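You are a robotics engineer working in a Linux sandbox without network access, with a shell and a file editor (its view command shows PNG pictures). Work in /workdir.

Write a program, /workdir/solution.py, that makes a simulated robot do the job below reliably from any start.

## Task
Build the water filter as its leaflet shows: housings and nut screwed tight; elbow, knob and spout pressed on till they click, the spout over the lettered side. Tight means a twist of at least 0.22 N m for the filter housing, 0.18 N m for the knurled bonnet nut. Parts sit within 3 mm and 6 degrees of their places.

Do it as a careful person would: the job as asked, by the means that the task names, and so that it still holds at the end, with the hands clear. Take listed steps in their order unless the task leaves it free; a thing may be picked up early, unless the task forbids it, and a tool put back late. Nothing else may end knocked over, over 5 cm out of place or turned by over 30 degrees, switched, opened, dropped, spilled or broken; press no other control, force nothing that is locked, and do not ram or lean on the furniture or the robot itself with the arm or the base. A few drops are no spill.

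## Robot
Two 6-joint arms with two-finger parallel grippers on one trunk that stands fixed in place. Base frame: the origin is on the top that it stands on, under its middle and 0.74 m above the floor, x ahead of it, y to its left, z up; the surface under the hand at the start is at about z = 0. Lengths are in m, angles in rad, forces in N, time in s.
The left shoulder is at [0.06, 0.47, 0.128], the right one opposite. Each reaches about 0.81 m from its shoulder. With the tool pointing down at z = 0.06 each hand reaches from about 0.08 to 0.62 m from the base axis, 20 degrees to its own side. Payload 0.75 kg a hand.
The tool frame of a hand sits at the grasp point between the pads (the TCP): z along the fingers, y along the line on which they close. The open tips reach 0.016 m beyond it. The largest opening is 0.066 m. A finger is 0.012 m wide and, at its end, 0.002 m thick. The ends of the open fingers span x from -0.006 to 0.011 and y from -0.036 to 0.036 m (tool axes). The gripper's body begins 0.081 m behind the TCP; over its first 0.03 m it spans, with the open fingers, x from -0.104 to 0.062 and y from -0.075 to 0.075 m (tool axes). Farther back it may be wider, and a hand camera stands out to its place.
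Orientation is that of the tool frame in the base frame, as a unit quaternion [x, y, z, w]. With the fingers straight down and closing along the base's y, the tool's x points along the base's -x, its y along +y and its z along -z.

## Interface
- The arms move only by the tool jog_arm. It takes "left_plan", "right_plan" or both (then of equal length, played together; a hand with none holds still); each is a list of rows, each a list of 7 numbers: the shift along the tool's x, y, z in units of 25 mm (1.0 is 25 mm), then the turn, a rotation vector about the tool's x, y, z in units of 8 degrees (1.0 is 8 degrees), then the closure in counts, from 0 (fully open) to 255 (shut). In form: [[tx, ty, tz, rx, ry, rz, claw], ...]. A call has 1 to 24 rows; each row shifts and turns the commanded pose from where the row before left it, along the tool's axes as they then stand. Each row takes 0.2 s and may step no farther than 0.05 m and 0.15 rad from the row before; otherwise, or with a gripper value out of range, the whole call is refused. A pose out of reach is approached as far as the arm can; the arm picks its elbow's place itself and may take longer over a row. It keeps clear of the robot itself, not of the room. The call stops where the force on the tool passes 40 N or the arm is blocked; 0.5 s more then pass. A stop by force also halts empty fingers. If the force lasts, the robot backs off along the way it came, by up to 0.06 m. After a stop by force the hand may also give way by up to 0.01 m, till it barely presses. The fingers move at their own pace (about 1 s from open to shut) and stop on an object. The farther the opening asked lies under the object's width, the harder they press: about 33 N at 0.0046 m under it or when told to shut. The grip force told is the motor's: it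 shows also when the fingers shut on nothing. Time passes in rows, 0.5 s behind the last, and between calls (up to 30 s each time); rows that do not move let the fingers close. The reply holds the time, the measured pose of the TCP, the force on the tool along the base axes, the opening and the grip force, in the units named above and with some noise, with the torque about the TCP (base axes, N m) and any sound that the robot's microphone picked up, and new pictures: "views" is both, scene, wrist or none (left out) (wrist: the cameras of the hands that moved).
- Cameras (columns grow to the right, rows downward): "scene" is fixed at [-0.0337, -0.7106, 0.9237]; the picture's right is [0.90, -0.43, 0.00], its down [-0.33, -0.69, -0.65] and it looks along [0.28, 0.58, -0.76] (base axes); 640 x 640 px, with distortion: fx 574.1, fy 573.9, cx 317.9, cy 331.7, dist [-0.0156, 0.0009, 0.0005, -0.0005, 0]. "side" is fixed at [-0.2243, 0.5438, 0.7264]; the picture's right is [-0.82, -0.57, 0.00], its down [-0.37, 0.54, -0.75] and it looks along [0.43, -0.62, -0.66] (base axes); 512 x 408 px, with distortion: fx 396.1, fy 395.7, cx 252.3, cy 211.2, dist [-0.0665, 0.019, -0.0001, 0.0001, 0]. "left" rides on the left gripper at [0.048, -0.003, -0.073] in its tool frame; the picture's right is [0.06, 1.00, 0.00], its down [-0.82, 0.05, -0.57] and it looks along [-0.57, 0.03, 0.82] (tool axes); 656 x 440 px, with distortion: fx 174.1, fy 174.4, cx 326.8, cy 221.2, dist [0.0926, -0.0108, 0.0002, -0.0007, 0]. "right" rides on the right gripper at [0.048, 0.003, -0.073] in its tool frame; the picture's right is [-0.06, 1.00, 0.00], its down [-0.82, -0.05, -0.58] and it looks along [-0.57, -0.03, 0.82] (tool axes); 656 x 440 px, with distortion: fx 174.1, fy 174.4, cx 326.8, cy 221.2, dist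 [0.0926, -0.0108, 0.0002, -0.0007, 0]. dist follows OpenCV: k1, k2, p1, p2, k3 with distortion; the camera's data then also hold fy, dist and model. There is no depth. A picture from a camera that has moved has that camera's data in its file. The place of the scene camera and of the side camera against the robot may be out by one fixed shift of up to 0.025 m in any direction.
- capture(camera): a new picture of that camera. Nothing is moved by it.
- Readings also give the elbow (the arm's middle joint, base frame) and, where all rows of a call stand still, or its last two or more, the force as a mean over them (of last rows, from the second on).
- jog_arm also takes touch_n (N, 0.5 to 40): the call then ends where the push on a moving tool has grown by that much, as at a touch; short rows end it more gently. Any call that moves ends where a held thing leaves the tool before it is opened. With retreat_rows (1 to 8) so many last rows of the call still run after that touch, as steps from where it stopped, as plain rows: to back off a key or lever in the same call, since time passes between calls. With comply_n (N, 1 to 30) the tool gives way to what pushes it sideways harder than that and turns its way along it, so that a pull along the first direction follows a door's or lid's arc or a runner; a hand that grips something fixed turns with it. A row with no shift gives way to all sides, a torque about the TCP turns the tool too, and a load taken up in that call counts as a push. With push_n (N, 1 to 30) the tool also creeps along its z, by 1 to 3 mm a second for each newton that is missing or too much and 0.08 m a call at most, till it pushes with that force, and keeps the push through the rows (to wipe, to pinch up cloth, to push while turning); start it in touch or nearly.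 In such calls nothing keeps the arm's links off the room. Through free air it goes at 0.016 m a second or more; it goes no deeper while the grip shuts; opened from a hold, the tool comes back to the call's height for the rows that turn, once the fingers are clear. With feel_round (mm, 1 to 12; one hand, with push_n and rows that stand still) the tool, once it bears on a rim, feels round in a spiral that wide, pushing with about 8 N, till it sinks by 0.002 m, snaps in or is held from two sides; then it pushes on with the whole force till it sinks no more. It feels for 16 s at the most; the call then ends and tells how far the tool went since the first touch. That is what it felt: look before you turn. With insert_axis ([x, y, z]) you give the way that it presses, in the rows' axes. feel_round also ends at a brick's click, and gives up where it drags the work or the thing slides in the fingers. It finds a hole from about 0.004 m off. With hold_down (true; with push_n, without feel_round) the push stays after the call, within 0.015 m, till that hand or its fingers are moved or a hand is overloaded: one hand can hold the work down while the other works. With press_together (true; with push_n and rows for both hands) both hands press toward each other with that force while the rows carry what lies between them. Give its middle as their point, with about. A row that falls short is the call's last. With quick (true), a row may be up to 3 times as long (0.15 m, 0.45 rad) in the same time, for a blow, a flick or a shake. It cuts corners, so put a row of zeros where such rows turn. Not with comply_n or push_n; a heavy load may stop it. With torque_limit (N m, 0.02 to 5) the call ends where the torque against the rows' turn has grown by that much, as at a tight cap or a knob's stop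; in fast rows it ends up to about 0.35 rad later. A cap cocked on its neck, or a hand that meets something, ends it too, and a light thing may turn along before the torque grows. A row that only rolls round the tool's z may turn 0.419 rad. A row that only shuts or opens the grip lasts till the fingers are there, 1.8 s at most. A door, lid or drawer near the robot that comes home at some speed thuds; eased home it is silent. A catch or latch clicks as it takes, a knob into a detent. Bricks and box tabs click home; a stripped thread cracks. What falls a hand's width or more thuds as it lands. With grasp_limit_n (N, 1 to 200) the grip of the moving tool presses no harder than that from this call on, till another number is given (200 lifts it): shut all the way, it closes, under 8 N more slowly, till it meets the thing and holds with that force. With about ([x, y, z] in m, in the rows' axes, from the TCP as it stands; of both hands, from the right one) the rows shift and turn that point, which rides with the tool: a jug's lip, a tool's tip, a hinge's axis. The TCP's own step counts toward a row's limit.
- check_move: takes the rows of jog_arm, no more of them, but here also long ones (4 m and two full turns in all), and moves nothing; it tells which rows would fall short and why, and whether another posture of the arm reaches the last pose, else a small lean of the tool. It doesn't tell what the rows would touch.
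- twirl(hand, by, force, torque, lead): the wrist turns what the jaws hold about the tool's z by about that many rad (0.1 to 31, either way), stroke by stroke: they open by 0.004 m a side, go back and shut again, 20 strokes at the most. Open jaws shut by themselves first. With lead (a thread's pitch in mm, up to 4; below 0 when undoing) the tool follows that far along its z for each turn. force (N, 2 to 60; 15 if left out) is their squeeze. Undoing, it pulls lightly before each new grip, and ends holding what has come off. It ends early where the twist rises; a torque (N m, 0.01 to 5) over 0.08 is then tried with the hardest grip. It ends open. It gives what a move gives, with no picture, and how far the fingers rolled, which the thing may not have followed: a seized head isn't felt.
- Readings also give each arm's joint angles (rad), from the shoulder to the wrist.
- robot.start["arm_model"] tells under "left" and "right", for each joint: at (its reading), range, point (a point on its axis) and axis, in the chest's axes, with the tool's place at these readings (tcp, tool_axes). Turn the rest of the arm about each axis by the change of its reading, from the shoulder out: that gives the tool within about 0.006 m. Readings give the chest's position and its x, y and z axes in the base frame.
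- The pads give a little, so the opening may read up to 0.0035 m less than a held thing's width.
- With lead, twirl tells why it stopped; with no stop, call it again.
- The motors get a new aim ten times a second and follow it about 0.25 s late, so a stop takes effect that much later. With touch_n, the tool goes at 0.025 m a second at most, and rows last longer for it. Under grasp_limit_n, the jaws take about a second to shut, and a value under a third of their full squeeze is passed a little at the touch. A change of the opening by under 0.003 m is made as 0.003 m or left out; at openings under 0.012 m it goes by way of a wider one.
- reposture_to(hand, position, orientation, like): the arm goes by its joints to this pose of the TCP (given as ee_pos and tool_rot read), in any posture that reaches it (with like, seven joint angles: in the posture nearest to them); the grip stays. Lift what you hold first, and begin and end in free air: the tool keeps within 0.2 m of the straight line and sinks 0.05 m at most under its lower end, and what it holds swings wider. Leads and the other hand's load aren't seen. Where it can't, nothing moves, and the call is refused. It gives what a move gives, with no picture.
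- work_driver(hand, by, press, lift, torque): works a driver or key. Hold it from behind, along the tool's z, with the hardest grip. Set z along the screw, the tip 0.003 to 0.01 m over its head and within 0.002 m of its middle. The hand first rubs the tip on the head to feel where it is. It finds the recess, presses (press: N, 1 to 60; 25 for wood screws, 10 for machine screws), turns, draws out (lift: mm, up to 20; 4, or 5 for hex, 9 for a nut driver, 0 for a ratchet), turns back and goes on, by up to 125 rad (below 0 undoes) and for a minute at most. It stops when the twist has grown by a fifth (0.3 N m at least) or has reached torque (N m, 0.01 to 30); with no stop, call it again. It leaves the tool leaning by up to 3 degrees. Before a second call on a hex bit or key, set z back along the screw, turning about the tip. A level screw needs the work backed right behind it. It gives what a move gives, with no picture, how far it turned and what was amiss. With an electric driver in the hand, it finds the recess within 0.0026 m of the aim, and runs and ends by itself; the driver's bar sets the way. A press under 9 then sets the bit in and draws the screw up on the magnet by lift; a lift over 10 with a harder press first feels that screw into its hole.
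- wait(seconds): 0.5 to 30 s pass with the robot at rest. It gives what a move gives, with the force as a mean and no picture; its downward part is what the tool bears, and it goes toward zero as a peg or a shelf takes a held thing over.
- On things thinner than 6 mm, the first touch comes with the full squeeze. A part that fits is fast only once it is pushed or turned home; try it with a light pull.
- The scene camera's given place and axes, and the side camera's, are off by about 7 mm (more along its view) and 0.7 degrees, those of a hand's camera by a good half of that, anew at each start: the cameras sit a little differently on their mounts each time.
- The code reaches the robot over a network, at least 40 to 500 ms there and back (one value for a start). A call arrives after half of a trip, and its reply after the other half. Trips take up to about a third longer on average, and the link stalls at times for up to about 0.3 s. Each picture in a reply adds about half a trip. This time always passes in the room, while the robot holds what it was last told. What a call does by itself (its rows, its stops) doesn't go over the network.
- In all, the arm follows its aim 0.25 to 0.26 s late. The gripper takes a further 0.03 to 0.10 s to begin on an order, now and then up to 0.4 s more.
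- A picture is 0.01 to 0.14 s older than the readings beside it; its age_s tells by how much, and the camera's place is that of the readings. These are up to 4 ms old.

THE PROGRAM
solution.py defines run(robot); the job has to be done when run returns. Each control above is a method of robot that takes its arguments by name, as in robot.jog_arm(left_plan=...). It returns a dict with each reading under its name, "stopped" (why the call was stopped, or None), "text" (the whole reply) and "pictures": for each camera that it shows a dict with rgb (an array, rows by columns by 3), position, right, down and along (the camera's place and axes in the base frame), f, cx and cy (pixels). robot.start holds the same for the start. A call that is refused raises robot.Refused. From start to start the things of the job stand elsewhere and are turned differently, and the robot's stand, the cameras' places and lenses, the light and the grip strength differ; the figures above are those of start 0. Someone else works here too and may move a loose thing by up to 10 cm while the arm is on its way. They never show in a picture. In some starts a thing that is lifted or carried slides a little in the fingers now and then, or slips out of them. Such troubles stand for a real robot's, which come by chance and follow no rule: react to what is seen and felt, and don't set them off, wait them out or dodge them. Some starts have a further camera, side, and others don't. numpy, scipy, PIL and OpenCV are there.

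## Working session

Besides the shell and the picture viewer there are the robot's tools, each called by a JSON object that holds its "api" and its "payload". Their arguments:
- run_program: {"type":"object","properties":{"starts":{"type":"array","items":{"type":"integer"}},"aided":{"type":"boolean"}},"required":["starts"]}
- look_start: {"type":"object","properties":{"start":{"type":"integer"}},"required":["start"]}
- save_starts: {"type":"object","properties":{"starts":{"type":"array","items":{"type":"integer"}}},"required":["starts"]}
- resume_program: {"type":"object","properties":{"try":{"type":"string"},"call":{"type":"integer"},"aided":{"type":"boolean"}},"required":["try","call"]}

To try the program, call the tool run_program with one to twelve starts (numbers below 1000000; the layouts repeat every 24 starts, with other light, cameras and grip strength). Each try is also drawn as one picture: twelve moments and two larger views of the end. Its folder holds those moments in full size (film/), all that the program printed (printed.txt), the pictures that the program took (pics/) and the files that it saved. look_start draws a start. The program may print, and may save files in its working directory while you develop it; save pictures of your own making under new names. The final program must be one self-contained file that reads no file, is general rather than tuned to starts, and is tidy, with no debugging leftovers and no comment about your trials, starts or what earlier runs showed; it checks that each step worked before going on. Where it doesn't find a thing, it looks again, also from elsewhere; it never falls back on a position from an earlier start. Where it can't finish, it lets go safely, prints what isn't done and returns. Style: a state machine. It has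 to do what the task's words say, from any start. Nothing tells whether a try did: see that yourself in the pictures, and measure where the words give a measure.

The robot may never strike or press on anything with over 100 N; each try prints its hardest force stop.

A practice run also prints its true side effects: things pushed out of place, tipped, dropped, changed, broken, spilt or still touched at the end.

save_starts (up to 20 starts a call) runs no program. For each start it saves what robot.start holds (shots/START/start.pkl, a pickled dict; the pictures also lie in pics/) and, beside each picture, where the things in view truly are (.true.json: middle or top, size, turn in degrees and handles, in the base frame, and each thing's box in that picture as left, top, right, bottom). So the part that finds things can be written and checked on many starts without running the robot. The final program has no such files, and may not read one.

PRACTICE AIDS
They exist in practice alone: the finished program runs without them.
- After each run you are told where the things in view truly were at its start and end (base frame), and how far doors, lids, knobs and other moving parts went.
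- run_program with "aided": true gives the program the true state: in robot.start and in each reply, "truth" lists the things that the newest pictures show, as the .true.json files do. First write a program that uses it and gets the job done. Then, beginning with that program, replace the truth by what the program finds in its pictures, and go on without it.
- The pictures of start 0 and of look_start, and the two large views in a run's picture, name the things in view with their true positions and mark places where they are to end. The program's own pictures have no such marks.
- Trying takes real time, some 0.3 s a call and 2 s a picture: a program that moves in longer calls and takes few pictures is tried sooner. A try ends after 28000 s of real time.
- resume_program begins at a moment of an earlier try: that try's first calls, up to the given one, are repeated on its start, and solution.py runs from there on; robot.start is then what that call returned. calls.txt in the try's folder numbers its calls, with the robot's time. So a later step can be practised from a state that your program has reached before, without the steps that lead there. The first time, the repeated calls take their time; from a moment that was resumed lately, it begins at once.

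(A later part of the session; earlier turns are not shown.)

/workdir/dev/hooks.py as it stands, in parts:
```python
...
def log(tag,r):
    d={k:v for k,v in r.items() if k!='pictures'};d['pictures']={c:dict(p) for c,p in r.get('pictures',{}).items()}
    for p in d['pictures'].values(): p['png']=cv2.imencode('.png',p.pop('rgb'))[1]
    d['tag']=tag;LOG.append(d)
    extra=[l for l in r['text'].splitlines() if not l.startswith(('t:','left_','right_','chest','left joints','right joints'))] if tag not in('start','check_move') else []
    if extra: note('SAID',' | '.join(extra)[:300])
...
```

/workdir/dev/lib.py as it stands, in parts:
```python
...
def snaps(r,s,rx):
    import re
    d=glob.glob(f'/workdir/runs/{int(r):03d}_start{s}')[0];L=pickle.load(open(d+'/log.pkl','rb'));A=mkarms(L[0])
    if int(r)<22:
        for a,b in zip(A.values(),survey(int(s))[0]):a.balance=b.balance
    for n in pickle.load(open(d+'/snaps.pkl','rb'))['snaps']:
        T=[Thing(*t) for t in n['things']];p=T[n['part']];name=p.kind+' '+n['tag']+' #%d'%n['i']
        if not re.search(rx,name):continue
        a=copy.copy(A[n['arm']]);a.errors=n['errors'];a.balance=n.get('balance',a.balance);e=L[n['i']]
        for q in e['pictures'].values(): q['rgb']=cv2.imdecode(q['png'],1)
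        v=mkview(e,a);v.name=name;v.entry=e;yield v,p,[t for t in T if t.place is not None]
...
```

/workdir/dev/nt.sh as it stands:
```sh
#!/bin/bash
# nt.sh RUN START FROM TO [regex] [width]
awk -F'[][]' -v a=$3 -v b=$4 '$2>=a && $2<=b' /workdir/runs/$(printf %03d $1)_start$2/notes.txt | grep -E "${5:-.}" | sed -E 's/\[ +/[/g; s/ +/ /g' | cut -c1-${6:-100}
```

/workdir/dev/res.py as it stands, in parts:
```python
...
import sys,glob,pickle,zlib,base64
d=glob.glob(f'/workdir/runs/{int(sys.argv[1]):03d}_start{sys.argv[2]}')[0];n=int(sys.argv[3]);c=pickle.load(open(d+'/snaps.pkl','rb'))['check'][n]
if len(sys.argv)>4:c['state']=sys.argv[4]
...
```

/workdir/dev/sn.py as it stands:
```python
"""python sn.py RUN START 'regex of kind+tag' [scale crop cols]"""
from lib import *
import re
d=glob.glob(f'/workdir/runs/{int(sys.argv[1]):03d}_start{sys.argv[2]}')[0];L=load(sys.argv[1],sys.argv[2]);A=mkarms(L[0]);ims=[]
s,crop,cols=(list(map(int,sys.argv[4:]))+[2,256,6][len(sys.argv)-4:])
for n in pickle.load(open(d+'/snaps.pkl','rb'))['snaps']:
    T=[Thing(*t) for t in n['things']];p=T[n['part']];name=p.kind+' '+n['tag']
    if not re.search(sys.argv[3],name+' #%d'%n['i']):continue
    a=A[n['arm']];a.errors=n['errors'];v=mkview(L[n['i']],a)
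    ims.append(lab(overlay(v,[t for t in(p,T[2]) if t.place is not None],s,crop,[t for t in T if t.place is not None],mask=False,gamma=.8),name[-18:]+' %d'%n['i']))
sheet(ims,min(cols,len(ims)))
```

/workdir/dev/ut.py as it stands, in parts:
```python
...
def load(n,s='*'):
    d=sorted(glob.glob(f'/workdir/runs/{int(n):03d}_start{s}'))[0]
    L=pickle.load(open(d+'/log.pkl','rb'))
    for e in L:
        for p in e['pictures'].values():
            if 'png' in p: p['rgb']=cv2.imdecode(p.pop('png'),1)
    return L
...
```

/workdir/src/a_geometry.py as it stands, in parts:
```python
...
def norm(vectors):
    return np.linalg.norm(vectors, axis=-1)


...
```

{"api": "run_program", "payload": {"starts": [25,39,35,36,31,38], "aided": true}}

```text
start 25: the program ran to its end; ended at 1813 s after 723 calls; force stops 3, the hardest at 40 N; side effects: none; picture: runs/023_start25/film.png
truly, at the start (base frame, m): filter base middle [0.191, -0.062, 0.028], turned -106.0 degrees; green check valve middle [0.067, 0.09, 0.006], turned -59.0 degrees; red gasket middle [0.161, 0.307, 0.014], turned -90.0 degrees; pleated sediment cartridge middle [0.194, 0.138, 0.043], turned -72.0 degrees; cartridge stopper middle [0.279, -0.402, 0.024], turned -84.0 degrees; red gasket middle [0.161, 0.215, 0.014], turned -90.0 degrees; carbon cartridge middle [0.267, 0.283, 0.043], turned -129.0 degrees; cartridge stopper middle [0.281, -0.452, 0.024], turned -84.0 degrees; brass valve core middle [0.066, -0.356, 0.023], turned -72.0 degrees; spout collar middle [0.147, -0.288, 0.008], turned -127.0 degrees; inlet elbow middle [0.277, -0.335, 0.029], turned -95.0 degrees; filter housing middle [0.351, 0.129, 0.065], turned -122.0 degrees; filter housing middle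 [0.361, 0.291, 0.065], turned -73.0 degrees; knurled bonnet nut middle [0.347, -0.237, 0.007], turned -84.0 degrees; blue tap knob middle [0.352, -0.409, 0.012], turned -101.0 degrees; gooseneck spout middle [0.254, -0.479, 0.072], turned -101.0 degrees
truly, at the end (base frame, m): filter base middle [0.191, -0.062, 0.028], turned -106.0 degrees; green check valve middle [0.229, 0.067, 0.036], turned -17.0 degrees; red gasket middle [0.188, -0.07, 0.033], turned -6.0 degrees; pleated sediment cartridge middle [0.212, 0.011, 0.087], turned 58.0 degrees; cartridge stopper middle [0.278, -0.402, 0.024], turned -84.0 degrees; red gasket middle [0.213, 0.011, 0.033], turned -49.0 degrees; carbon cartridge middle [0.188, -0.071, 0.087], turned -131.0 degrees; cartridge stopper middle [0.212, 0.011, 0.131], turned 166.0 degrees; brass valve core middle [0.066, -0.356, 0.023], turned -72.0 degrees; spout collar middle [0.147, -0.288, 0.008], turned -127.0 degrees; inlet elbow middle [0.231, 0.074, 0.061], turned -109.0 degrees; filter housing middle [0.351, 0.129, 0.065], turned -122.0 degrees; filter housing middle [0.361, 0.291, 0.065], turned -73.0 degrees; knurled bonnet nut middle [0.347, -0.237, 0.007], turned -84.0 degrees; blue tap knob middle [0.352, -0.409, 0.012], turned -101.0 degrees; gooseneck spout middle [0.223, -0.448, 0.023], turned 177.0 degrees
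stopper, approach: a spout has been moved
stopper, press: stopped in row 1 (right hand): the force on the tool passed its limit at 4
stopper, press: stopped in row 1 (left hand): the force on the tool passed its limit at 40
stopper, press: stopped in row 1 (left hand): the force on the tool passed its limit at 40
stopper, press: it does not go home
stopper, press: it does not go home
stopper, grasp: the fingers did not close on it
Not done: stopper, stopper, housing, housing, valve core, bonnet nut, knob, collar, spout

start 39: the program ran to its end; ended at 1661 s after 565 calls; force stops 0; side effects: none; picture: runs/023_start39/film.png
truly, at the start (base frame, m): filter base middle [0.21, -0.058, 0.028], turned -92.0 degrees; green check valve middle [0.097, 0.031, 0.006], turned -54.0 degrees; red gasket middle [0.007, 0.211, 0.014], turned -73.0 degrees; pleated sediment cartridge middle [0.23, 0.182, 0.043], turned -94.0 degrees; cartridge stopper middle [0.255, -0.432, 0.024], turned -87.0 degrees; red gasket middle [0.033, 0.123, 0.014], turned -73.0 degrees; carbon cartridge middle [0.313, 0.201, 0.043], turned -104.0 degrees; cartridge stopper middle [0.292, -0.508, 0.033], turned -146.0 degrees; brass valve core middle [0.048, -0.248, 0.023], turned -96.0 degrees; spout collar middle [0.132, -0.278, 0.008], turned -102.0 degrees; inlet elbow middle [0.246, -0.466, 0.03], turned 106.0 degrees; filter housing middle [0.407, 0.188, 0.065], turned -100.0 degrees; filter housing middle [0.335, 0.281, 0.065], turned -107.0 degrees; knurled bonnet nut middle [0.334, -0.251, 0.007], turned -82.0 degrees; blue tap knob middle [0.329, -0.312, 0.012], turned -90.0 degrees; gooseneck spout middle [0.232, -0.536, 0.021], turned -158.0 degrees
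truly, at the end (base frame, m): filter base middle [0.21, -0.058, 0.028], turned -92.0 degrees; green check valve middle [0.214, 0.076, 0.036], turned -88.0 degrees; red gasket middle [0.007, 0.211, 0.014], turned -73.0 degrees; pleated sediment cartridge middle [0.23, 0.182, 0.043], turned -94.0 degrees; cartridge stopper middle [0.255, -0.432, 0.024], turned -87.0 degrees; red gasket middle [0.033, 0.123, 0.014], turned -73.0 degrees; carbon cartridge middle [0.313, 0.201, 0.043], turned -104.0 degrees; cartridge stopper middle [0.292, -0.508, 0.033], turned -146.0 degrees; brass valve core middle [0.048, -0.248, 0.023], turned -96.0 degrees; spout collar middle [0.132, -0.278, 0.008], turned -102.0 degrees; inlet elbow middle [0.385, -0.075, 0.008], turned -69.0 degrees; filter housing middle [0.407, 0.188, 0.065], turned -100.0 degrees; filter housing middle [0.335, 0.281, 0.065], turned -107.0 degrees; knurled bonnet nut middle [0.334, -0.251, 0.007], turned -82.0 degrees; blue tap knob middle [0.329, -0.312, 0.012], turned -90.0 degrees; gooseneck spout middle [0.232, -0.536, 0.021], turned -158.0 degrees
elbow, approach: a spout has been moved
elbow, search: row 1 steps farther than a row can; nothing moved
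elbow, search: row 1 steps farther than a row can; nothing moved
elbow, search: row 1 steps farther than a row can; nothing moved
elbow, search: row 1 steps farther than a row can; nothing moved
elbow, search: row 1 steps farther than a row can; nothing moved
Not done: elbow, gasket, gasket, sediment cartridge, carbon cartridge, stopper, stopper, housing, housing, valve core, bonnet nut, knob, collar, spout

start 35: the program ran to its end; ended at 2586 s after 1162 calls; force stops 0; side effects: none; picture: runs/023_start35/film.png
truly, at the start (base frame, m): filter base middle [0.166, -0.03, 0.028], turned -104.0 degrees; red gasket middle [0.031, 0.29, 0.014], turned -84.0 degrees; pleated sediment cartridge middle [0.169, 0.23, 0.043], turned -79.0 degrees; cartridge stopper middle [0.249, -0.358, 0.024], turned -86.0 degrees; red gasket middle [0.04, 0.199, 0.014], turned -84.0 degrees; carbon cartridge middle [0.287, 0.281, 0.043], turned -107.0 degrees; cartridge stopper middle [0.253, -0.408, 0.024], turned -86.0 degrees; brass valve core middle [0.12, -0.349, 0.023], turned -101.0 degrees; spout collar middle [0.047, -0.174, 0.008], turned -95.0 degrees; inlet elbow middle [0.244, -0.291, 0.029], turned -86.0 degrees; filter housing middle [0.347, 0.101, 0.065], turned -104.0 degrees; filter housing middle [0.381, 0.226, 0.065], turned -112.0 degrees; knurled bonnet nut middle [0.384, -0.286, 0.007], turned -88.0 degrees; blue tap knob middle [0.36, -0.34, 0.012], turned -108.0 degrees; gooseneck spout middle [0.236, -0.465, 0.072], turned -86.0 degrees; fittings rack middle [0.25, -0.373, 0.011], turned -86.0 degrees
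truly, at the end (base frame, m): filter base middle [0.166, -0.03, 0.028], turned -104.0 degrees; red gasket middle [0.164, -0.038, 0.032], turned -24.0 degrees; pleated sediment cartridge middle [0.185, 0.043, 0.087], turned -31.0 degrees; cartridge stopper middle [0.185, 0.042, 0.131], turned -58.0 degrees; red gasket middle [0.186, 0.043, 0.033], turned -50.0 degrees; carbon cartridge middle [0.164, -0.039, 0.087], turned -121.0 degrees; cartridge stopper middle [0.164, -0.039, 0.131], turned -25.0 degrees; brass valve core middle [0.148, -0.102, 0.053], turned -2.0 degrees; spout collar middle [0.134, -0.156, 0.038], turned 151.0 degrees; inlet elbow middle [0.201, 0.107, 0.061], turned -104.0 degrees; filter housing middle [0.164, -0.039, 0.1], turned -94.0 degrees; filter housing middle [0.185, 0.043, 0.1], turned -100.0 degrees; knurled bonnet nut middle [0.148, -0.102, 0.05], turned -89.0 degrees; blue tap knob middle [0.148, -0.102, 0.078], turned -62.0 degrees; gooseneck spout middle [0.231, -0.169, 0.011], turned 56.0 degrees; fittings rack middle [0.249, -0.373, 0.011], turned -86.0 degrees
valve core, bring: stopped in row 4 (right hand): the held thing left the tool; the comman
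spout, align: the fingers did not close on it
spout, insert: stopped in row 1 (right hand): the held thing left the tool; the commanded 
spout, approach: it is not between the fingers
spout, approach: it is not where it was
spout, approach: it is not where it was
spout, grasp: the fingers did not close on it
Not done: spout

start 36: the program ran to its end; ended at 2106 s after 1004 calls; force stops 0; side effects: none; picture: runs/023_start36/film.png
truly, at the start (base frame, m): filter base middle [0.18, -0.042, 0.028], turned -79.0 degrees; green check valve middle [0.048, 0.157, 0.006], turned -60.0 degrees; red gasket middle [0.112, 0.324, 0.014], turned -60.0 degrees; pleated sediment cartridge middle [0.234, 0.188, 0.043], turned -91.0 degrees; cartridge stopper middle [0.226, -0.398, 0.024], turned -90.0 degrees; red gasket middle [0.158, 0.244, 0.014], turned -60.0 degrees; carbon cartridge middle [0.354, 0.167, 0.043], turned -86.0 degrees; cartridge stopper middle [0.225, -0.448, 0.024], turned -90.0 degrees; brass valve core middle [0.092, -0.36, 0.023], turned -64.0 degrees; spout collar middle [0.025, -0.217, 0.008], turned -66.0 degrees; inlet elbow middle [0.226, -0.33, 0.029], turned -90.0 degrees; filter housing middle [0.365, 0.065, 0.065], turned -113.0 degrees; filter housing middle [0.408, 0.291, 0.065], turned -124.0 degrees; knurled bonnet nut middle [0.272, -0.249, 0.007], turned -113.0 degrees; blue tap knob middle [0.345, -0.292, 0.012], turned -107.0 degrees; gooseneck spout middle [0.199, -0.506, 0.072], turned -91.0 degrees
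truly, at the end (base frame, m): filter base middle [0.18, -0.042, 0.028], turned -79.0 degrees; green check valve middle [0.155, 0.09, 0.036], turned 23.0 degrees; red gasket middle [0.182, -0.051, 0.032], turned 6.0 degrees; pleated sediment cartridge middle [0.166, 0.033, 0.087], turned -20.0 degrees; cartridge stopper middle [0.183, -0.05, 0.131], turned -96.0 degrees; red gasket middle [0.166, 0.033, 0.032], turned -173.0 degrees; carbon cartridge middle [0.182, -0.05, 0.087], turned 84.0 degrees; cartridge stopper middle [0.166, 0.033, 0.131], turned 70.0 degrees; brass valve core middle [0.092, -0.36, 0.023], turned -64.0 degrees; spout collar middle [0.025, -0.217, 0.008], turned -66.0 degrees; inlet elbow middle [0.154, 0.098, 0.061], turned -80.0 degrees; filter housing middle [0.182, -0.05, 0.1], turned 178.0 degrees; filter housing middle [0.166, 0.033, 0.1], turned -88.0 degrees; knurled bonnet nut middle [0.272, -0.249, 0.007], turned -113.0 degrees; blue tap knob middle [0.345, -0.292, 0.012], turned -107.0 degrees; gooseneck spout middle [0.199, -0.505, 0.072], turned -91.0 degrees
valve core, choose_grip: no hand can take it where it is
valve core, choose_grip: no hand can take it where it is
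valve core, choose_grip: no hand can take it where it is
valve core, choose_grip: no hand can take it where it is
valve core, choose_grip: no hand can take it where it is
valve core, choose_grip: no hand can take it where it is
valve core, choose_grip: no hand can take it where it is
Not done: valve core, bonnet nut, knob, collar, spout

start 31: the program ran to its end; ended at 1724 s after 837 calls; force stops 0; side effects: none; picture: runs/023_start31/film.png
truly, at the start (base frame, m): filter base middle [0.185, -0.054, 0.028], turned -86.0 degrees; green check valve middle [0.111, 0.176, 0.006], turned -57.0 degrees; red gasket middle [0.156, 0.348, 0.014], turned -92.0 degrees; pleated sediment cartridge middle [0.152, 0.189, 0.043], turned -92.0 degrees; cartridge stopper middle [0.203, -0.363, 0.024], turned -89.0 degrees; red gasket middle [0.153, 0.256, 0.014], turned -92.0 degrees; carbon cartridge middle [0.242, 0.258, 0.043], turned -115.0 degrees; cartridge stopper middle [0.204, -0.413, 0.024], turned -89.0 degrees; brass valve core middle [0.026, -0.191, 0.023], turned -58.0 degrees; spout collar middle [0.088, -0.199, 0.008], turned -107.0 degrees; inlet elbow middle [0.201, -0.296, 0.029], turned -89.0 degrees; filter housing middle [0.33, 0.141, 0.065], turned -111.0 degrees; filter housing middle [0.355, 0.295, 0.065], turned -83.0 degrees; knurled bonnet nut middle [0.409, -0.158, 0.007], turned -52.0 degrees; blue tap knob middle [0.307, -0.407, 0.012], turned -101.0 degrees; gooseneck spout middle [0.184, -0.468, 0.072], turned -89.0 degrees
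truly, at the end (base frame, m): filter base middle [0.184, -0.054, 0.028], turned -86.0 degrees; green check valve middle [0.176, 0.081, 0.036], turned 91.0 degrees; red gasket middle [0.179, 0.022, 0.032], turned -179.0 degrees; pleated sediment cartridge middle [0.179, 0.023, 0.087], turned -13.0 degrees; cartridge stopper middle [0.184, -0.062, 0.131], turned -115.0 degrees; red gasket middle [0.185, -0.062, 0.033], turned -178.0 degrees; carbon cartridge middle [0.185, -0.062, 0.087], turned -116.0 degrees; cartridge stopper middle [0.18, 0.023, 0.131], turned 81.0 degrees; brass valve core middle [0.189, -0.127, 0.053], turned -52.0 degrees; spout collar middle [0.193, -0.183, 0.038], turned 107.0 degrees; inlet elbow middle [0.175, 0.088, 0.061], turned -88.0 degrees; filter housing middle [0.185, -0.063, 0.1], turned -140.0 degrees; filter housing middle [0.179, 0.022, 0.1], turned -69.0 degrees; knurled bonnet nut middle [0.189, -0.127, 0.05], turned 123.0 degrees; blue tap knob middle [0.189, -0.127, 0.078], turned -38.0 degrees; gooseneck spout middle [0.172, -0.184, 0.096], turned -87.0 degrees
carbon cartridge, insert: it does not go in
carbon cartridge, insert: it does not go in
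The filter is built.

start 38: the program ran to its end; ended at 1843 s after 852 calls; force stops 1, the hardest at 40 N; side effects: none; picture: runs/023_start38/film.png
truly, at the start (base frame, m): filter base middle [0.14, -0.053, 0.028], turned -101.0 degrees; green check valve middle [0.174, 0.188, 0.006], turned -115.0 degrees; red gasket middle [0.096, 0.338, 0.014], turned -81.0 degrees; pleated sediment cartridge middle [0.274, 0.182, 0.043], turned -101.0 degrees; cartridge stopper middle [0.259, -0.361, 0.024], turned -89.0 degrees; red gasket middle [0.11, 0.247, 0.014], turned -81.0 degrees; carbon cartridge middle [0.217, 0.242, 0.043], turned -94.0 degrees; cartridge stopper middle [0.26, -0.411, 0.024], turned -89.0 degrees; brass valve core middle [0.027, -0.309, 0.023], turned -91.0 degrees; spout collar middle [0.124, -0.305, 0.008], turned -86.0 degrees; inlet elbow middle [0.258, -0.293, 0.029], turned -89.0 degrees; filter housing middle [0.354, 0.074, 0.065], turned -97.0 degrees; filter housing middle [0.311, 0.283, 0.065], turned -86.0 degrees; knurled bonnet nut middle [0.331, -0.203, 0.007], turned -124.0 degrees; blue tap knob middle [0.358, -0.275, 0.012], turned -96.0 degrees; gooseneck spout middle [0.24, -0.466, 0.072], turned -89.0 degrees
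truly, at the end (base frame, m): filter base middle [0.14, -0.052, 0.028], turned -101.0 degrees; green check valve middle [0.166, 0.079, 0.036], turned -158.0 degrees; red gasket middle [0.138, -0.062, 0.032], turned -1.0 degrees; pleated sediment cartridge middle [0.155, 0.022, 0.087], turned -53.0 degrees; cartridge stopper middle [0.139, -0.061, 0.131], turned -116.0 degrees; red gasket middle [0.155, 0.023, 0.032], turned -46.0 degrees; carbon cartridge middle [0.139, -0.061, 0.087], turned 106.0 degrees; cartridge stopper middle [0.155, 0.023, 0.131], turned 108.0 degrees; brass valve core middle [0.126, -0.125, 0.053], turned 127.0 degrees; spout collar middle [0.115, -0.18, 0.038], turned 143.0 degrees; inlet elbow middle [0.168, 0.086, 0.061], turned -100.0 degrees; filter housing middle [0.138, -0.061, 0.1], turned -115.0 degrees; filter housing middle [0.155, 0.022, 0.1], turned -72.0 degrees; knurled bonnet nut middle [0.126, -0.125, 0.05], turned -77.0 degrees; blue tap knob middle [0.126, -0.125, 0.078], turned -32.0 degrees; gooseneck spout middle [0.094, -0.177, 0.096], turned -98.0 degrees
stopper, press: stopped in row 1 (right hand): the force on the tool passed its limit at 4
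The filter is built.
```

```bash
cd /workdir && grep -n TROUBLE runs/023_start38/notes.txt runs/023_start25/notes.txt | cut -c1-90; tail -1 runs/023_start38/notes.txt; grep "== finish" runs/023_*/notes.txt; n=$(grep TROUBLE runs/023_start38/notes.txt | head -1 | awk -F'[][]' '{print $2}'); dev/nt.sh 23 38 $((n-22)) $((n+1)) . 130
```

```text
runs/023_start38/notes.txt:450:[290] TROUBLE stopped in row 1 (right hand): the force on t
runs/023_start25/notes.txt:447:[312] TROUBLE a spout has been moved
runs/023_start25/notes.txt:581:[414] TROUBLE stopped in row 1 (right hand): the force on t
runs/023_start25/notes.txt:666:[461] TROUBLE stopped in row 1 (left hand): the force on th
runs/023_start25/notes.txt:760:[514] TROUBLE stopped in row 1 (left hand): the force on th
runs/023_start25/notes.txt:887:[580] TROUBLE it does not go home
runs/023_start25/notes.txt:1071:[669] TROUBLE it does not go home
runs/023_start25/notes.txt:1157:[718] TROUBLE the fingers did not close on it
[852] SAID stops so far: 1, the hardest at 40 N
runs/023_start25/notes.txt:[722] == finish stopper t 1808.6 real 2204 cpu 501 MB 390
runs/023_start31/notes.txt:[836] == finish spout t 1715.7 real 2536 cpu 156 MB 396
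runs/023_start35/notes.txt:[1161] == finish spout t 2582.8 real 3550 cpu 657 MB 440
runs/023_start36/notes.txt:[1003] == finish valve core t 2101.5 real 2409 cpu 332 MB 399
runs/023_start38/notes.txt:[851] == finish spout t 1833.9 real 2572 cpu 196 MB 384
runs/023_start39/notes.txt:[559] == finish elbow t 1656.2 real 2234 cpu 841 MB 398
[268] sink [-3.6 -0.8 124.2] 4.1 [3. 6.7 7.9] [0.2 0.08 -0.01]
[269] sink [-2.4 -0.7 123. ] 8.1 [2.9 11.2 13.3] [-0.31 0.07 0.03]
[270] sink [-2.5 -0.3 121.3] 8.1 [0.8 2.1 17.5] [-0.29 0.06 0.04]
[271] sink [-2.6 -0.7 120.1] 8.1 [0.5 1.7 18.2] [-0.35 0.03 0.02]
[272] sink [-2.6 -0.6 120.1] 8.1 [-0.3 -2. 17.6] [-0.41 0.05 0.06]
[272] end 120.4 [-0.3 -2. 17.6] [-0.41 0.05 0.06]
[272] == release stopper t 598.0 real 741 cpu 102 MB 301
[275] base moved [-0.1 0.2 -0.2 2.6 1. -1.3] [0.642]
[275] TRUE free [-76.5 0.4 132. ] [0.12, 0.144] yaw 209.0 tilt 3 | mine [-76. 0. 131.4] 0 | base [0.14, -0.053] -101.0
[275] == fasten stopper t 603.0 real 747 cpu 102 MB 301
[275] == press stopper t 603.0 real 747 cpu 102 MB 301
[275] PRESS right 1.6 0
[275] travel 31 margin 12 ends [35. 38.]
[277] base moved [-1.3 0. -1.1 2.3 -2.1 -4. ] [0.638]
[278] creep [-0. 0.2 -6.1]
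[279] creep [0.1 -0.6 -5.1]
[280] creep [0.1 -0.2 -2.4]
[281] creep [0. -0.5 -2.1]
[282] creep [0. 0. 0.4]
[282] sink [-0. 0. 144.] 0.1 [1.5 9.6 4.4] [-0.31 0.06 0. ]
[283] sink [-0.6 0. 143.4] 0.1 [3.3 15.1 11.2] [-0.29 0.09 0.03]
[284] sink [-0.4 0.1 143.5] 4.1 [3. 14.6 12.7] [-0.26 0.14 0. ]
[285] sink [-0.5 -0.4 143.1] 8.1 [3.6 13.3 15.5] [-0.26 0.13 0.03]
[286] sink [-0.4 -0.3 143.1] 12.1 [1.6 11.8 18.5] [-0.16 0.14 0.04]
[287] sink [-0.4 -0.2 143.2] 16.1 [1.6 10.4 22.5] [-0.23 0.05 -0.05]
[288] sink [-0.5 -0.2 143.1] 20.1 [3.3 13.6 26.9] [-0.27 0.22 -0.01]
[289] sink [-0.3 -0.2 143.1] 24.1 [-0.1 -1.5 25.6] [0.36 0.12 0. ]
[290] SAID stops so far: 1, the hardest at 40 N | stopped in row 1 (right hand): the force on the tool passed its limit at 40 N (t
[290] TROUBLE stopped in row 1 (right hand): the force on the tool passed its limit at 40 N (the readings are from after the stop)
[290] == recover stopper t 630.4 real 779 cpu 103 MB 301
[291] SAID stops so far: 1, the hardest at 40 N
```

```bash
cd /workdir && dev/nt.sh 23 25 300 722 'TROUBLE|pressed|PRESS|STUDY|TRUE|watch|lead|PLAN|end |rests|polished' 150 | head -70; grep -h "pressed" runs/023_*/notes.txt | awk '{printf "%s ", $3}'
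```

```text
[302] end 44.0 [1.5 -12.6 14.9] [0.28 0.05 0.11]
[305] TRUE free [9.5 -0.4 87. ] [0.044, 0.129] yaw -25.0 tilt 0 | mine [9. 0. 86.5] 0 | base [0.191, -0.062] -106.0
[306] TRUE after [9.5 -0.4 87. ] [0.044, 0.129] yaw -25.0 tilt 0 | mine [9. 0. 86.5] 0 | base [0.191, -0.062] -106.0
[310] PLAN stopper right 3.6 tips 13.5 lean -30 yaws -135 148 rest False
[312] TRUE hover [349.4 192.8 24. ] [0.013, 0.035] yaw 23.0 tilt 0 | mine [347.5 196.2 26.3] 0 | base [0.191, -0.062] -106.0
[312] watch spout 0.04
[312] TROUBLE a spout has been moved
[322] lead 0.3 [219. -445. 32.] 95
[322] lead 0.26 [220. -429. 10.] 95
[322] lead 0.25 [268. -470. 71.] 0
[322] lead 0.2 [251. -424. 32.] 94
[322] lead 0.13 [309. -498. 71.] 0
[322] lead 0.13 [253. -416. 71.] 0
[329] rests [(np.float64(0.32), 95), (np.float64(0.21), 0), (0, False)]
[329] polished 0.36 97
[329] polished 0.3 88
[329] polished 0.24 28
[336] rests [(np.float64(0.34), 95), (np.float64(0.28), 0), (0, False)]
[336] polished 0.24 103
[336] polished 0.31 88
[336] polished 0.28 8
[343] rests [(np.float64(0.33), 0), (np.float64(0.31), 95), (np.float64(0.21), 95)]
[343] polished 0.27 2
[343] polished 0.27 1
[343] polished 0.36 95
[350] rests [(np.float64(0.32), 94), (np.float64(0.2), 95), (np.float64(0.18), 0)]
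[350] polished 0.24 76
[350] polished 0.3 97
[350] polished 0.18 101
[350] STUDY spout 0.36 (array([218., -448., 24.]), 95)
[350] TRUE studied [362.2 137.2 23. ] [-0.015, 0.06] yaw 283.0 tilt 98 | mine [361.2 141.6 25.7] 95 | base [0.191, -0.062] -106.0
[357] lead 0.46 [274. -451. 24.] 0
[357] lead 0.24 [-105. -418. 11.] 52
[357] lead 0.22 [386. -77. 11.] 180
[357] lead 0.18 [-65. -412. 11.] 122
[357] lead 0.14 [382. -50. 11.] 122
[364] rests [(np.float64(0.52), 0), (np.float64(0.21), 52), (np.float64(0.18), 180), (np.float64(0.18), 122), (np.float64(0.15), 90)]
[364] polished 0.45 1
[364] polished 0.44 1
[364] polished 0.23 26
[364] STUDY stopper 0.52 (array([274., -451., 24.]), 0)
[364] TRUE studied [349.4 192.8 24. ] [0.013, 0.035] yaw 23.0 tilt 0 | mine [347.7 196.3 26. ] 0 | base [0.191, -0.062] -106.0
[366] PLAN stopper right 1.4 tips 13.5 lean 0 yaws 0 163 rest False
[367] TRUE hover [349.4 192.8 24. ] [0.013, 0.035] yaw 23.0 tilt 0 | mine [347.5 196.3 26.2] 0 | base [0.191, -0.062] -106.0
[372] TRUE at [349.4 192.8 24. ] [0.013, 0.035] yaw 23.0 tilt 0 | mine [347.6 196.1 26.3] 0 | base [0.191, -0.062] -106.0
[373] TRUE shut [349.4 192.8 24. ] [0.013, 0.035] yaw 23.0 tilt 0 | mine [348.3 196.4 26.3] 0 | base [0.191, -0.062] -106.0
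[376] TRUE over [-72.8 -0.1 164. ] [0.153, 0.175] yaw 186.0 tilt 1 | mine [-70.2 -1.5 165.5] 0 | base [0.191, -0.062] -106.0
[378] TRUE near [-76.5 2. 150. ] [0.139, 0.162] yaw 186.0 tilt 1 | mine [-74.1 0.2 152. ] 1 | base [0.191, -0.062] -106.0
[396] end 120.8 [-1. -2.5 20.1] [-0.38 0.42 -0.08]
[399] TRUE free [-76. 0.1 131. ] [0.12, 0.142] yaw 186.0 tilt 0 | mine [-76. 0. 131.8] 0 | base [0.191, -0.062] -106.0
[399] PRESS right 1.7 0
[414] TROUBLE stopped in row 1 (right hand): the force on the tool passed its limit at 40 N (the readings are from after the stop); the commanded pose
[426] lead 0.21 [146. -214. 11.] 122
[426] lead 0.15 [212. 37. 42.] 90
[433] rests [(np.float64(0.08), 90), (0, False), (0, False), (0, False), (0, False)]
[433] polished 0.11 96
[433] polished 0.09 93
[441] rests [(np.float64(0.14), 90), (np.float64(0.04), 180), (0, False), (0, False), (0, False)]
[441] polished 0.08 90
[441] polished 0.23 56
[441] polished 0.06 162
[448] rests [(0, False), (0, False), (0, False), (0, False), (np.float64(-0.05), 180)]
[448] polished 0.35 3
[448] STUDY stopper 0.35 (array([211., 11., 131.]), 3)
[448] TRUE studied [-76. 0.1 131. ] [0.12, 0.142] yaw 186.0 tilt 0 | mine [-73.4 -0.2 130.5] 3 | base [0.191, -0.062] -106.0
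[448] PRESS left 1.8 0
[461] TROUBLE stopped in row 1 (left hand): the force on the tool passed its limit at 40 N (the readings are from after the stop); the commanded pose 
[471] lead 0.2 [153. -144. 41.] 122
[471] lead 0.16 [179. -189. 42.] 90
[471] lead 0.16 [172. -49. 43.] 90
29.2 29.9 122.3 123.5 121.9 123.2 29.2 30.2 120.4 120.4 30.8 29.8 30.7 121.2 122.4 120.3 29.9 30.0 30.2 119.9 120.5 29.5 30.3 121.8 120.5 120.3 30.7 
```

```bash
cd /workdir && dev/nt.sh 23 25 0 45 'found' 150 | tr '\n' ';'; dev/nt.sh 23 25 555 582 'creep|sink|base moved|pressed' 100; cat > dev/tr.py <<'E'
"""python tr.py RUN START name: changes of the true place of a thing"""
import sys,glob,pickle,numpy as np
L=pickle.load(open(glob.glob(f'/workdir/runs/{int(sys.argv[1]):03d}_start{sys.argv[2]}')[0]+'/log.pkl','rb'));last=[]
for i,e in enumerate(L):
    for t in e.get('truth') or []:
        if sys.argv[3] in t['name'] and not any(np.linalg.norm(np.subtract(t['centre'],o['centre']))<.003 and abs(t['yaw']-o['yaw'])<1.5 and abs(t['tilt']-o['tilt'])<3 for o in last[-2:]): last.append(t);print(i,np.round(np.array(t['centre'])*1e3).astype(int),'y%d t%d'%(t['yaw'],t['tilt']),end=' | ')
print()
E
python dev/tr.py 23 25 gooseneck;python dev/tr.py 23 35 gooseneck; python dev/tr.py 23 39 elbow
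```

```text
[38] found gasket 0.83 [162. 216. 11.];[38] found gasket 0.82 [164. 308. 12.];[38] found rack 0.58 [272. -417. -0.];[38] found housing 0.67 [350. 128. 0.];[38] found housing 0.65 [362. 289. 1.];[38] found carbon cartridge 0.63 [269. 283. 0.];[38] found sediment cartridge 0.66 [194. 139. 0.];[38] found knob 0.55 [345. -410. 1.];[38] found check valve 0.47 [67. 92. 0.];[38] found valve core 0.51 [59. -353. -0.];[38] found stopper 0.46 [273. -451. 13.];[38] found stopper 0.45 [272. -402. 14.];[38] found elbow 0.38 [271. -342. 11.];[38] found spout 0.37 [275. -509. 7.];[38] found bonnet nut 0.64 [343. -238. -1.];[38] found collar 0.53 [142. -287. -0.];[555] creep [-1. 0.2 -4.9]
[556] creep [-0.1 0.7 -0.4]
[556] sink [0.7 0.3 146.6] 0.1 [0.8 -1.2 5.3] [0.24 0.04 0.03]
[557] sink [0.5 0.3 144.7] 0.1 [3.1 -8.8 13.3] [0.25 0.21 -0.05]
[558] sink [0.8 0.6 144.7] 0.1 [2.9 -10.1 14.9] [0.3 0.17 0. ]
[559] sink [0.7 0.4 144.7] 4.1 [3.1 -10.7 10.6] [0.35 -0.03 -0.01]
[560] sink [0.6 0.4 144.8] 8.1 [3. -8.7 12.7] [-0.12 -0.09 0.01]
[561] sink [0.3 0.2 144.8] 12.1 [2.1 -6.6 13.7] [0.02 0.05 0.01]
[562] sink [0.1 0.1 144.8] 16.1 [1.3 -3.4 16.6] [0.01 -0.14 -0.02]
[563] sink [0.1 0.1 144.8] 20.1 [3.3 -7.5 23.9] [0.33 0.06 -0.04]
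[564] sink [-0. -0. 144.7] 24.1 [1.3 -1.5 23.8] [0.03 -0.12 0. ]
[565] sink [0.2 0. 144.6] 28.1 [4.2 -11.4 33.5] [0.31 -0.09 -0.03]
[565] pressed 122.3 [4.2 -11.4 33.5]
[567] base moved [-0.2 1.9 -1.3 -3.9 -0.1 2.8] [0.662]
[568] creep [0.9 0.9 -7.5]
[569] creep [-0.1 0.2 -1.8]
[570] creep [-0.1 -0. -1. ]
[570] sink [-0.1 0.1 147.2] 0.1 [2.5 -8.1 3.6] [0.15 0.17 -0.01]
[571] sink [0.6 0.5 146. ] 0.1 [3.2 -10.5 13.1] [0.34 -0.01 -0.02]
[572] sink [0.7 0.6 146. ] 0.1 [2.1 -7.1 14.6] [0.3 -0.06 0. ]
[573] sink [0.4 0.2 146. ] 4.1 [2.9 -11.1 10.2] [0.24 -0.05 0.01]
[574] sink [0.2 -0.1 146. ] 8.1 [2.8 -10.5 14.9] [0.26 0.13 0.05]
[575] sink [-0.1 -0.2 146. ] 12.1 [3.6 -10.2 17.6] [0.19 0.14 0. ]
[576] sink [-0.6 -0.4 145.9] 16.1 [-0.9 2.5 17. ] [-0.2 -0.11 0.02]
[577] sink [-0.5 -0.3 146. ] 20.1 [3.1 -9.4 25.1] [0.13 -0.18 0. ]
[578] sink [-0.5 -0.3 145.9] 24.1 [3.2 -9.5 29.1] [0.2 -0.01 0. ]
[579] sink [-0.5 -0.3 145.9] 28.1 [2.2 -6.7 31.7] [0.03 0.01 0.01]
[579] pressed 123.5 [2.2 -6.7 31.7]
0 [ 254 -479   72] y-101 t26 | 147 [ 223 -448   23] y177 t98 | 
0 [ 236 -465   72] y-86 t0 | 849 [ 234 -464  101] y-86 t0 | 850 [ 287 -343  138] y59 t2 | 851 [ 161 -167  134] y-143 t4 | 852 [ 113 -150  128] y-103 t8 | 853 [ 106 -149  117] y-104 t14 | 855 [ 105 -149  111] y-104 t14 | 856 [ 105 -150  108] y-104 t14 | 857 [ 105 -150  105] y-104 t14 | 860 [ 103 -148  102] y-105 t16 | 865 [ 103 -151  102] y-105 t17 | 868 [  98 -145   98] y-108 t22 | 869 [  96 -144   97] y-110 t24 | 870 [  94 -143   95] y-111 t26 | 873 [  90 -142   90] y-112 t31 | 874 [  86 -141   85] y-112 t37 | 875 [  81 -140   76] y-111 t45 | 876 [  79 -139   74] y-111 t46 | 878 [  77 -138   70] y-111 t51 | 879 [  73 -137   61] y-109 t60 | 880 [  71 -138   55] y-107 t66 | 881 [  55 -216   12] y135 t96 | 882 [  56 -216   11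] y159 t96 | 953 [  55 -217   11] y161 t96 | 954 [  56 -217   41] y160 t96 | 955 [ 105 -150  154] y-98 t8 | 956 [ 111 -150  134] y-100 t5 | 957 [ 112 -149  123] y-101 t5 | 959 [ 113 -150  118] y-101 t5 | 960 [ 113 -149  114] y-101 t5 | 962 [ 113 -148  111] y-101 t5 | 963 [ 116 -147  112] y-104 t7 | 964 [ 122 -148  113] y-108 t12 | 965 [ 121 -146  115] y-109 t17 | 966 [ 123 -146  115] y-110 t21 | 968 [ 133 -146  114] y-116 t26 | 969 [ 145 -151  112] y-123 t35 | 971 [ 147 -149  111] y-123 t37 | 973 [ 154 -149  108] y-126 t42 | 974 [ 232 -177   11] y59 t96 | 1021 [ 232 -177   11] y84 t95 | 1022 [ 232 -176   11] y96 t94 | 1026 [ 233 -176   11] y59 t96 | 1157 [ 229 -168   11] y114 t93 | 1160 [ 231 -169   11] y56 t96 | 
0 [ 246 -466   30] y106 t90 | 387 [ 246 -465   61] y107 t90 | 388 [ 374 -254  109] y-131 t94 | 389 [383 -98  44] y-45 t37 | 390 [382 -99  27] y-45 t37 | 392 [382 -99  23] y-45 t37 | 393 [382 -98  19] y-45 t37 | 396 [385 -75   8] y-69 t90 | 
```

```bash
cd /workdir && dev/nt.sh 23 35 835 882 'hold|SLID|PLAN|TRUE|STUDY|pinch|gap' 160;  dev/nt.sh 23 35 855 868 'sink|peck' 100; cd dev; export OMP_NUM_THREADS=1; python sn.py 23 35 'spout (shut|over|near)' 2 420 3
```

```text
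[837] STUDY spout 0.67 (array([243., -465., 72.]), 0)
[837] TRUE studied [405.4 172.2 72. ] [0.008, 0.137] yaw 18.0 tilt 0 | mine [402.3 176. 73.8] 0 | base [0.166, -0.03] -104.0
[839] PLAN spout right -0.5 tips 39 lean 0 yaws -174 169 rest False
[841] TRUE hover [405.4 172.2 72. ] [0.008, 0.137] yaw 18.0 tilt 0 | mine [401.7 177.4 74. ] 2 | base [0.166, -0.03] -104.0
[846] TRUE at [405.4 172.2 72. ] [0.008, 0.137] yaw 18.0 tilt 0 | mine [402.2 177.6 73.9] 3 | base [0.166, -0.03] -104.0
[848] gap 0.0099
[848] pinch [-0.1 0.7 15.1] gap 0.0099
[848] TRUE shut [404.4 171.9 72. ] [0.008, 0.137] yaw 19.0 tilt 0 | mine [401.6 177.4 73.9] 3 | base [0.166, -0.03] -104.0
[852] hold [4.5 -0. 2.9 0.1 -6.6 -1. ] [0.49 0.75] gap 0.0099
[852] SLID
[852] TRUE over [129.3 -22.4 128. ] [0.059, 0.197] yaw 1.0 tilt 8 | mine [127.9 -11.6 131. ] 6 | base [0.166, -0.03] -104.0
[854] hold [0.4 -0. 0.4 0.1 -0.8 -1.3] [0.76 0.76] gap 0.0099
[854] TRUE near [130. -29.4 117. ] [0.045, 0.188] yaw 0.0 tilt 14 | mine [128.3 -18.7 121.1] 0 | base [0.166, -0.03] -104.0
[856] sink [-0.2 0. 48.9] 0.1 [-0.8 0.9 3.6] [-0.31 0.09 -0.09]
[857] sink [-0. 0.1 45.7] 0.1 [0.2 1.3 4.1] [-0.3 0.12 -0.1 ]
[858] sink [-0.5 -0.1 44.8] 0.1 [-1.1 -0.3 7.4] [-0.37 0.1 -0.09]
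[859] sink [-0.5 -0.1 44.8] 0.1 [0.2 0.8 8. ] [-0.41 0.13 -0.06]
[860] peck [0.1 -1.2 48. ] [-1.2 -1.3 44.3] [-1.6 2.9 13.1]
[861] peck [0.1 -1.2 48. ] [0.1 -0.4 44.5] [-0.9 1.6 11.1]
[862] peck [0.2 -1.7 48. ] [-0.1 -1.5 44.1] [-0.9 -0.6 7.3]
[863] peck [0.4 -2.4 48. ] [-0.5 -0.5 44.3] [0.6 0.5 7.1]
[864] peck [0.4 -2.7 48. ] [0.3 -2.2 43.9] [1.1 2.8 8.2]
[865] peck [1.3 -1.1 48. ] [2. -1.5 44.3] [-0.5 -0.6 7.1]
[866] peck [-0.2 -3.3 48. ] [1.1 -2.8 44. ] [0.3 0.8 6.1]
[867] peck [-0.7 -3.2 48. ] [-1. -4. 43.1] [-0.4 1.8 10. ]
[867] sink [-1. -4. 43.1] 0.1 [-0.4 1.8 10. ] [-0.39 0.05 -0.09]
[867] sink [-1. -4. 43.1] 0.1 [-0.4 1.8 10. ] [-0.39 0.05 -0.09]
[868] sink [-1.4 -6.8 41.9] 0.1 [-3.1 -1.9 14.3] [-0.46 0.08 -0.11]
```

View /workdir/view/a.png

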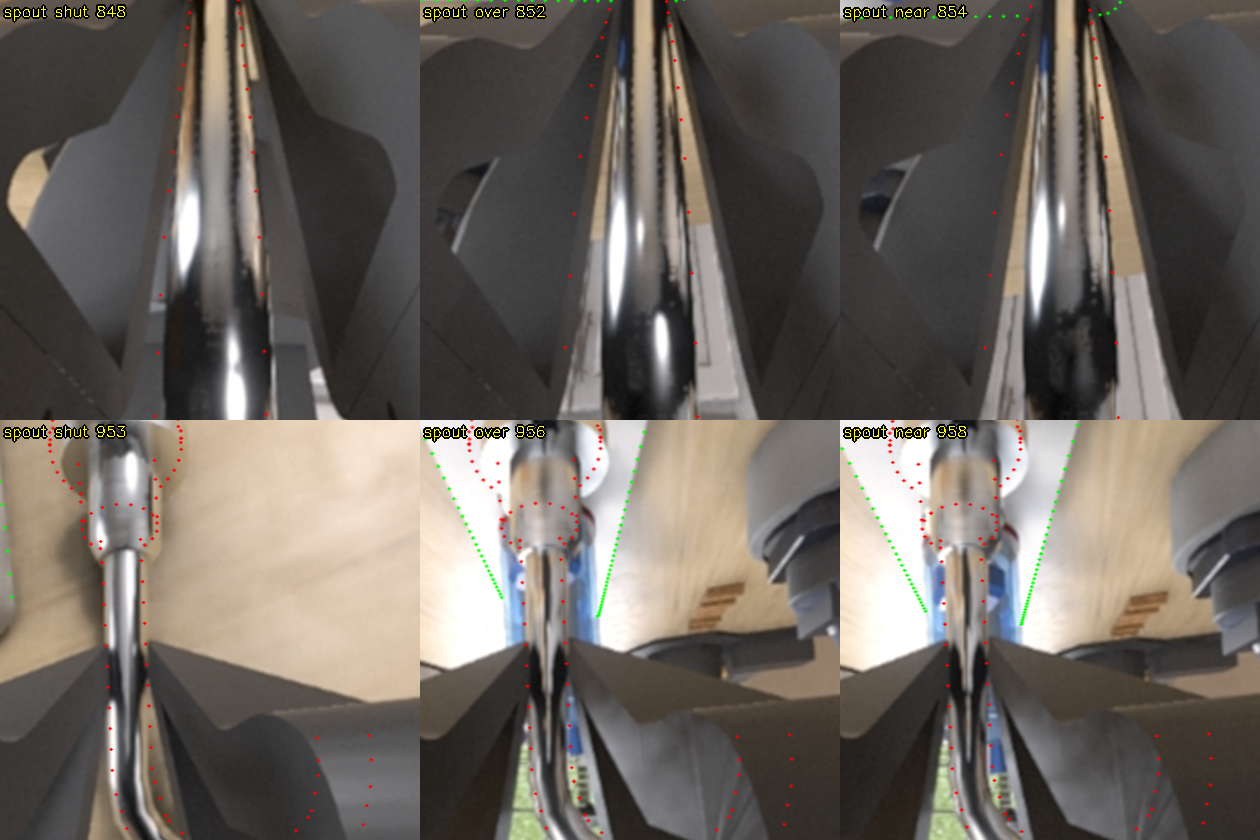

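```bash
cd /workdir && n=$(grep "PLAN carbon" runs/023_start31/notes.txt | head -1 | awk -F'[][]' '{print $2}'); dev/nt.sh 23 31 $n $((n+110)) 'hold|SLID|PLAN|TRUE|pinch|TROUBLE|end |part moved' 125 | head -32;  dev/nt.sh 23 31 $n $((n+26)) 'sink|peck' 90; grep -c SLID runs/023_*/notes.txt; grep -B1 -A3 SLID runs/023_*/notes.txt | grep -E "hold|TRUE" | sed -E 's/runs.023_start//; s/notes.txt//; s/\[ +/[/g; s/ +/ /g' | cut -c1-110
```

```text
[230] PLAN carbon cartridge left 1.2 tips 72 lean -20 yaws -45 -41 rest False
[231] part moved [-0. 0. -0.1 0.7 -1.5 -0. ] [0.524]
[231] TRUE hover [-307.3 78.6 43. ] [0.0, 0.085] yaw -29.0 tilt 0 | mine [-307.4 76.5 42.7] 0 | base [0.185, -0.054] -86.0
[236] part moved [0.4 -0.4 -0.1 0.3 -0.9 -0. ] [0.518]
[236] TRUE at [-307.3 78.6 43. ] [0.0, 0.085] yaw -29.0 tilt 0 | mine [-307. 76.8 42.6] 0 | base [0.185, -0.054] -86.0
[237] pinch [1.2 0.6 12. ] gap 0.0327
[237] TRUE shut [-307.3 77.6 43. ] [0.0, 0.085] yaw -29.0 tilt 0 | mine [-306.6 76.3 42.6] 0 | base [0.185, -0.054] -86.0
[239] hold [0.3 -0. 0.2 0.1 0. -0.1] [0.76 0.77] gap 0.0324
[239] TRUE over [6.8 -3.5 118. ] [0.075, 0.161] yaw -26.0 tilt 0 | mine [6.6 -3.3 118.3] 0 | base [0.185, -0.054] -86.0
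[241] hold [0.5 0.1 0.4 0.1 0.1 -0.1] [0.74 0.78] gap 0.0324
[241] TRUE near [9.8 -3.7 107. ] [0.065, 0.15] yaw -26.0 tilt 0 | mine [11.8 -0.6 106.5] 0 | base [0.185, -0.054] -86.0
[267] TROUBLE it does not go in
[270] hold [0.3 0.1 -0.9 -0.2 2.9 -0. ] [0.62 0.78] gap 0.0322
[270] TRUE over [3.6 -5.3 119. ] [0.076, 0.163] yaw -27.0 tilt 3 | mine [6.3 -1.5 116.9] 0 | base [0.185, -0.054] -86.0
[272] hold [0.2 0.1 -1. -0.1 3. -0.1] [0.62 0.78] gap 0.0322
[272] TRUE near [5.7 -4.4 111. ] [0.067, 0.154] yaw -27.0 tilt 3 | mine [9.3 0.7 106.9] 0 | base [0.185, -0.054] -86.0
[300] TROUBLE it does not go in
[303] hold [-0. 0. -1.6 -0.1 2.1 -0.2] [0.64 0.78] gap 0.0322
[303] TRUE over [3.7 -4.3 122. ] [0.078, 0.165] yaw -28.0 tilt 2 | mine [3.7 -1.8 119.6] 1 | base [0.185, -0.054] -86.0
[305] hold [-0. 0.1 -1.6 -0.1 2.1 -0.2] [0.63 0.79] gap 0.0322
[305] TRUE near [5.8 -2.4 107. ] [0.063, 0.15] yaw -28.0 tilt 3 | mine [7.5 -1.7 105. ] 1 | base [0.185, -0.054] -86.0
[315] end 42.2 [0. -6.4 13.7] [0.45 0.2 0.12]
[318] TRUE free [10. -0.7 87. ] [0.044, 0.129] yaw -29.0 tilt 0 | mine [9. 0. 86.5] 0 | base [0.185, -0.054] -86.0
[326] TRUE after [10. -0.7 87. ] [0.044, 0.129] yaw -29.0 tilt 0 | mine [9. -0. 86.5] 0 | base [0.185, -0.054] -86.0
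[329] PLAN stopper right 1.5 tips 13.5 lean 10 yaws 45 -146 rest False
[331] part moved [-0.4 0.2 0.1 -0.1 0. -0. ] [0.48]
[331] TRUE hover [359.5 -6.1 24. ] [0.013, 0.035] yaw -3.0 tilt 0 | mine [358.6 -5. 24.9] 0 | base [0.185, -0.054] -86.0
[336] part moved [-0.2 -0.2 0.2 -0. -0.1 -0. ] [0.44]
[336] TRUE at [359.5 -6.1 24. ] [0.013, 0.035] yaw -3.0 tilt 0 | mine [358.8 -5.2 25.1] 0 | base [0.185, -0.054] -86.0
[337] pinch [1. -0.2 12. ] gap 0.0126
[337] TRUE shut [359.4 -7.1 24. ] [0.013, 0.035] yaw -3.0 tilt 0 | mine [358.7 -5.4 25.1] 0 | base [0.185, -0.054] -86.0
[340] hold [7.1 0.4 11. -0. 15.9 -0. ] [0.48 0.5 ] gap 0.0126
[242] sink [-0.1 0.2 55.2] 0.1 [0.6 -3.8 4.6] [0.28 0.14 0.07]
[243] sink [1.2 0.2 55. ] 0.1 [0.1 2. 4.8] [0.08 0.04 -0.04]
[244] peck [0.5 0.5 58. ] [2.4 0.6 54.8] [0.7 -4.8 8.1]
[245] peck [0.2 0.5 58. ] [-0.4 -0.2 55. ] [0.2 -0.8 7. ]
[246] peck [0.5 0.8 58. ] [3.6 1.9 55.3] [1.3 -10.3 12.1]
[247] peck [0.5 0.8 58. ] [1.3 -0.1 55.2] [0.9 -9.7 12.1]
[248] peck [0.6 1.3 58. ] [-0.4 -0.3 55.5] [-0.3 1.4 6.4]
[249] peck [0.6 1.3 58. ] [1.7 0.5 55.3] [-0.7 3.5 3.9]
[250] peck [0.3 1.3 58. ] [0.9 1. 55.3] [-1. 12.1 1.3]
[251] peck [-0.2 1.3 58. ] [-1. 1.4 55.3] [-0.3 -2.9 6.8]
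[252] peck [1.1 2.2 58. ] [0.7 3. 55.1] [0.9 -6.9 8.9]
[253] peck [1.6 2.2 58. ] [-0.3 2.6 55.3] [-1.5 14.7 1.7]
[254] peck [1.9 2.1 58. ] [3.5 3. 54.7] [1.6 -6.6 9.1]
[255] peck [1.6 2.2 58. ] [1.7 1.3 54.7] [0.9 -9.2 10.9]
[256] peck [-0.7 -1.7 58. ] [0.4 -0.5 54.7] [1.1 -7.1 10.7]
runs/023_start25/notes.txt:0
runs/023_start31/notes.txt:0
runs/023_start35/notes.txt:2
runs/023_start36/notes.txt:0
runs/023_start38/notes.txt:1
runs/023_start39/notes.txt:0
35/-[814] hold [-0.1 -0.1 2.4 -0.4 -1.1 0. ] [0.33 0.51] gap 0.0319
35/-[814] TRUE over [131.2 -1.3 72. ] [0.064, 0.08] yaw 253.0 tilt 0 | mine [129.9 -1.4 73.2] 1 | base [0.166,
35/-[816] hold [-0.2 -0.1 -0.4 0. 0.1 -0. ] [0.46 0.51] gap 0.0319
35/-[852] hold [4.5 -0. 2.9 0.1 -6.6 -1. ] [0.49 0.75] gap 0.0099
35/-[852] TRUE over [129.3 -22.4 128. ] [0.059, 0.197] yaw 1.0 tilt 8 | mine [127.9 -11.6 131. ] 6 | base [0.1
35/-[854] hold [0.4 -0. 0.4 0.1 -0.8 -1.3] [0.76 0.76] gap 0.0099
38/-[168] hold [-0.2 0.3 0.8 -0.6 -12.1 -0.6] [0.52 0.78] gap 0.0039
38/-[168] TRUE near [8.2 -0.4 55. ] [0.043, 0.068] yaw 100.0 tilt 16 | mine [8. 0. 55.2] 12 | base [0.14, -0.0
```

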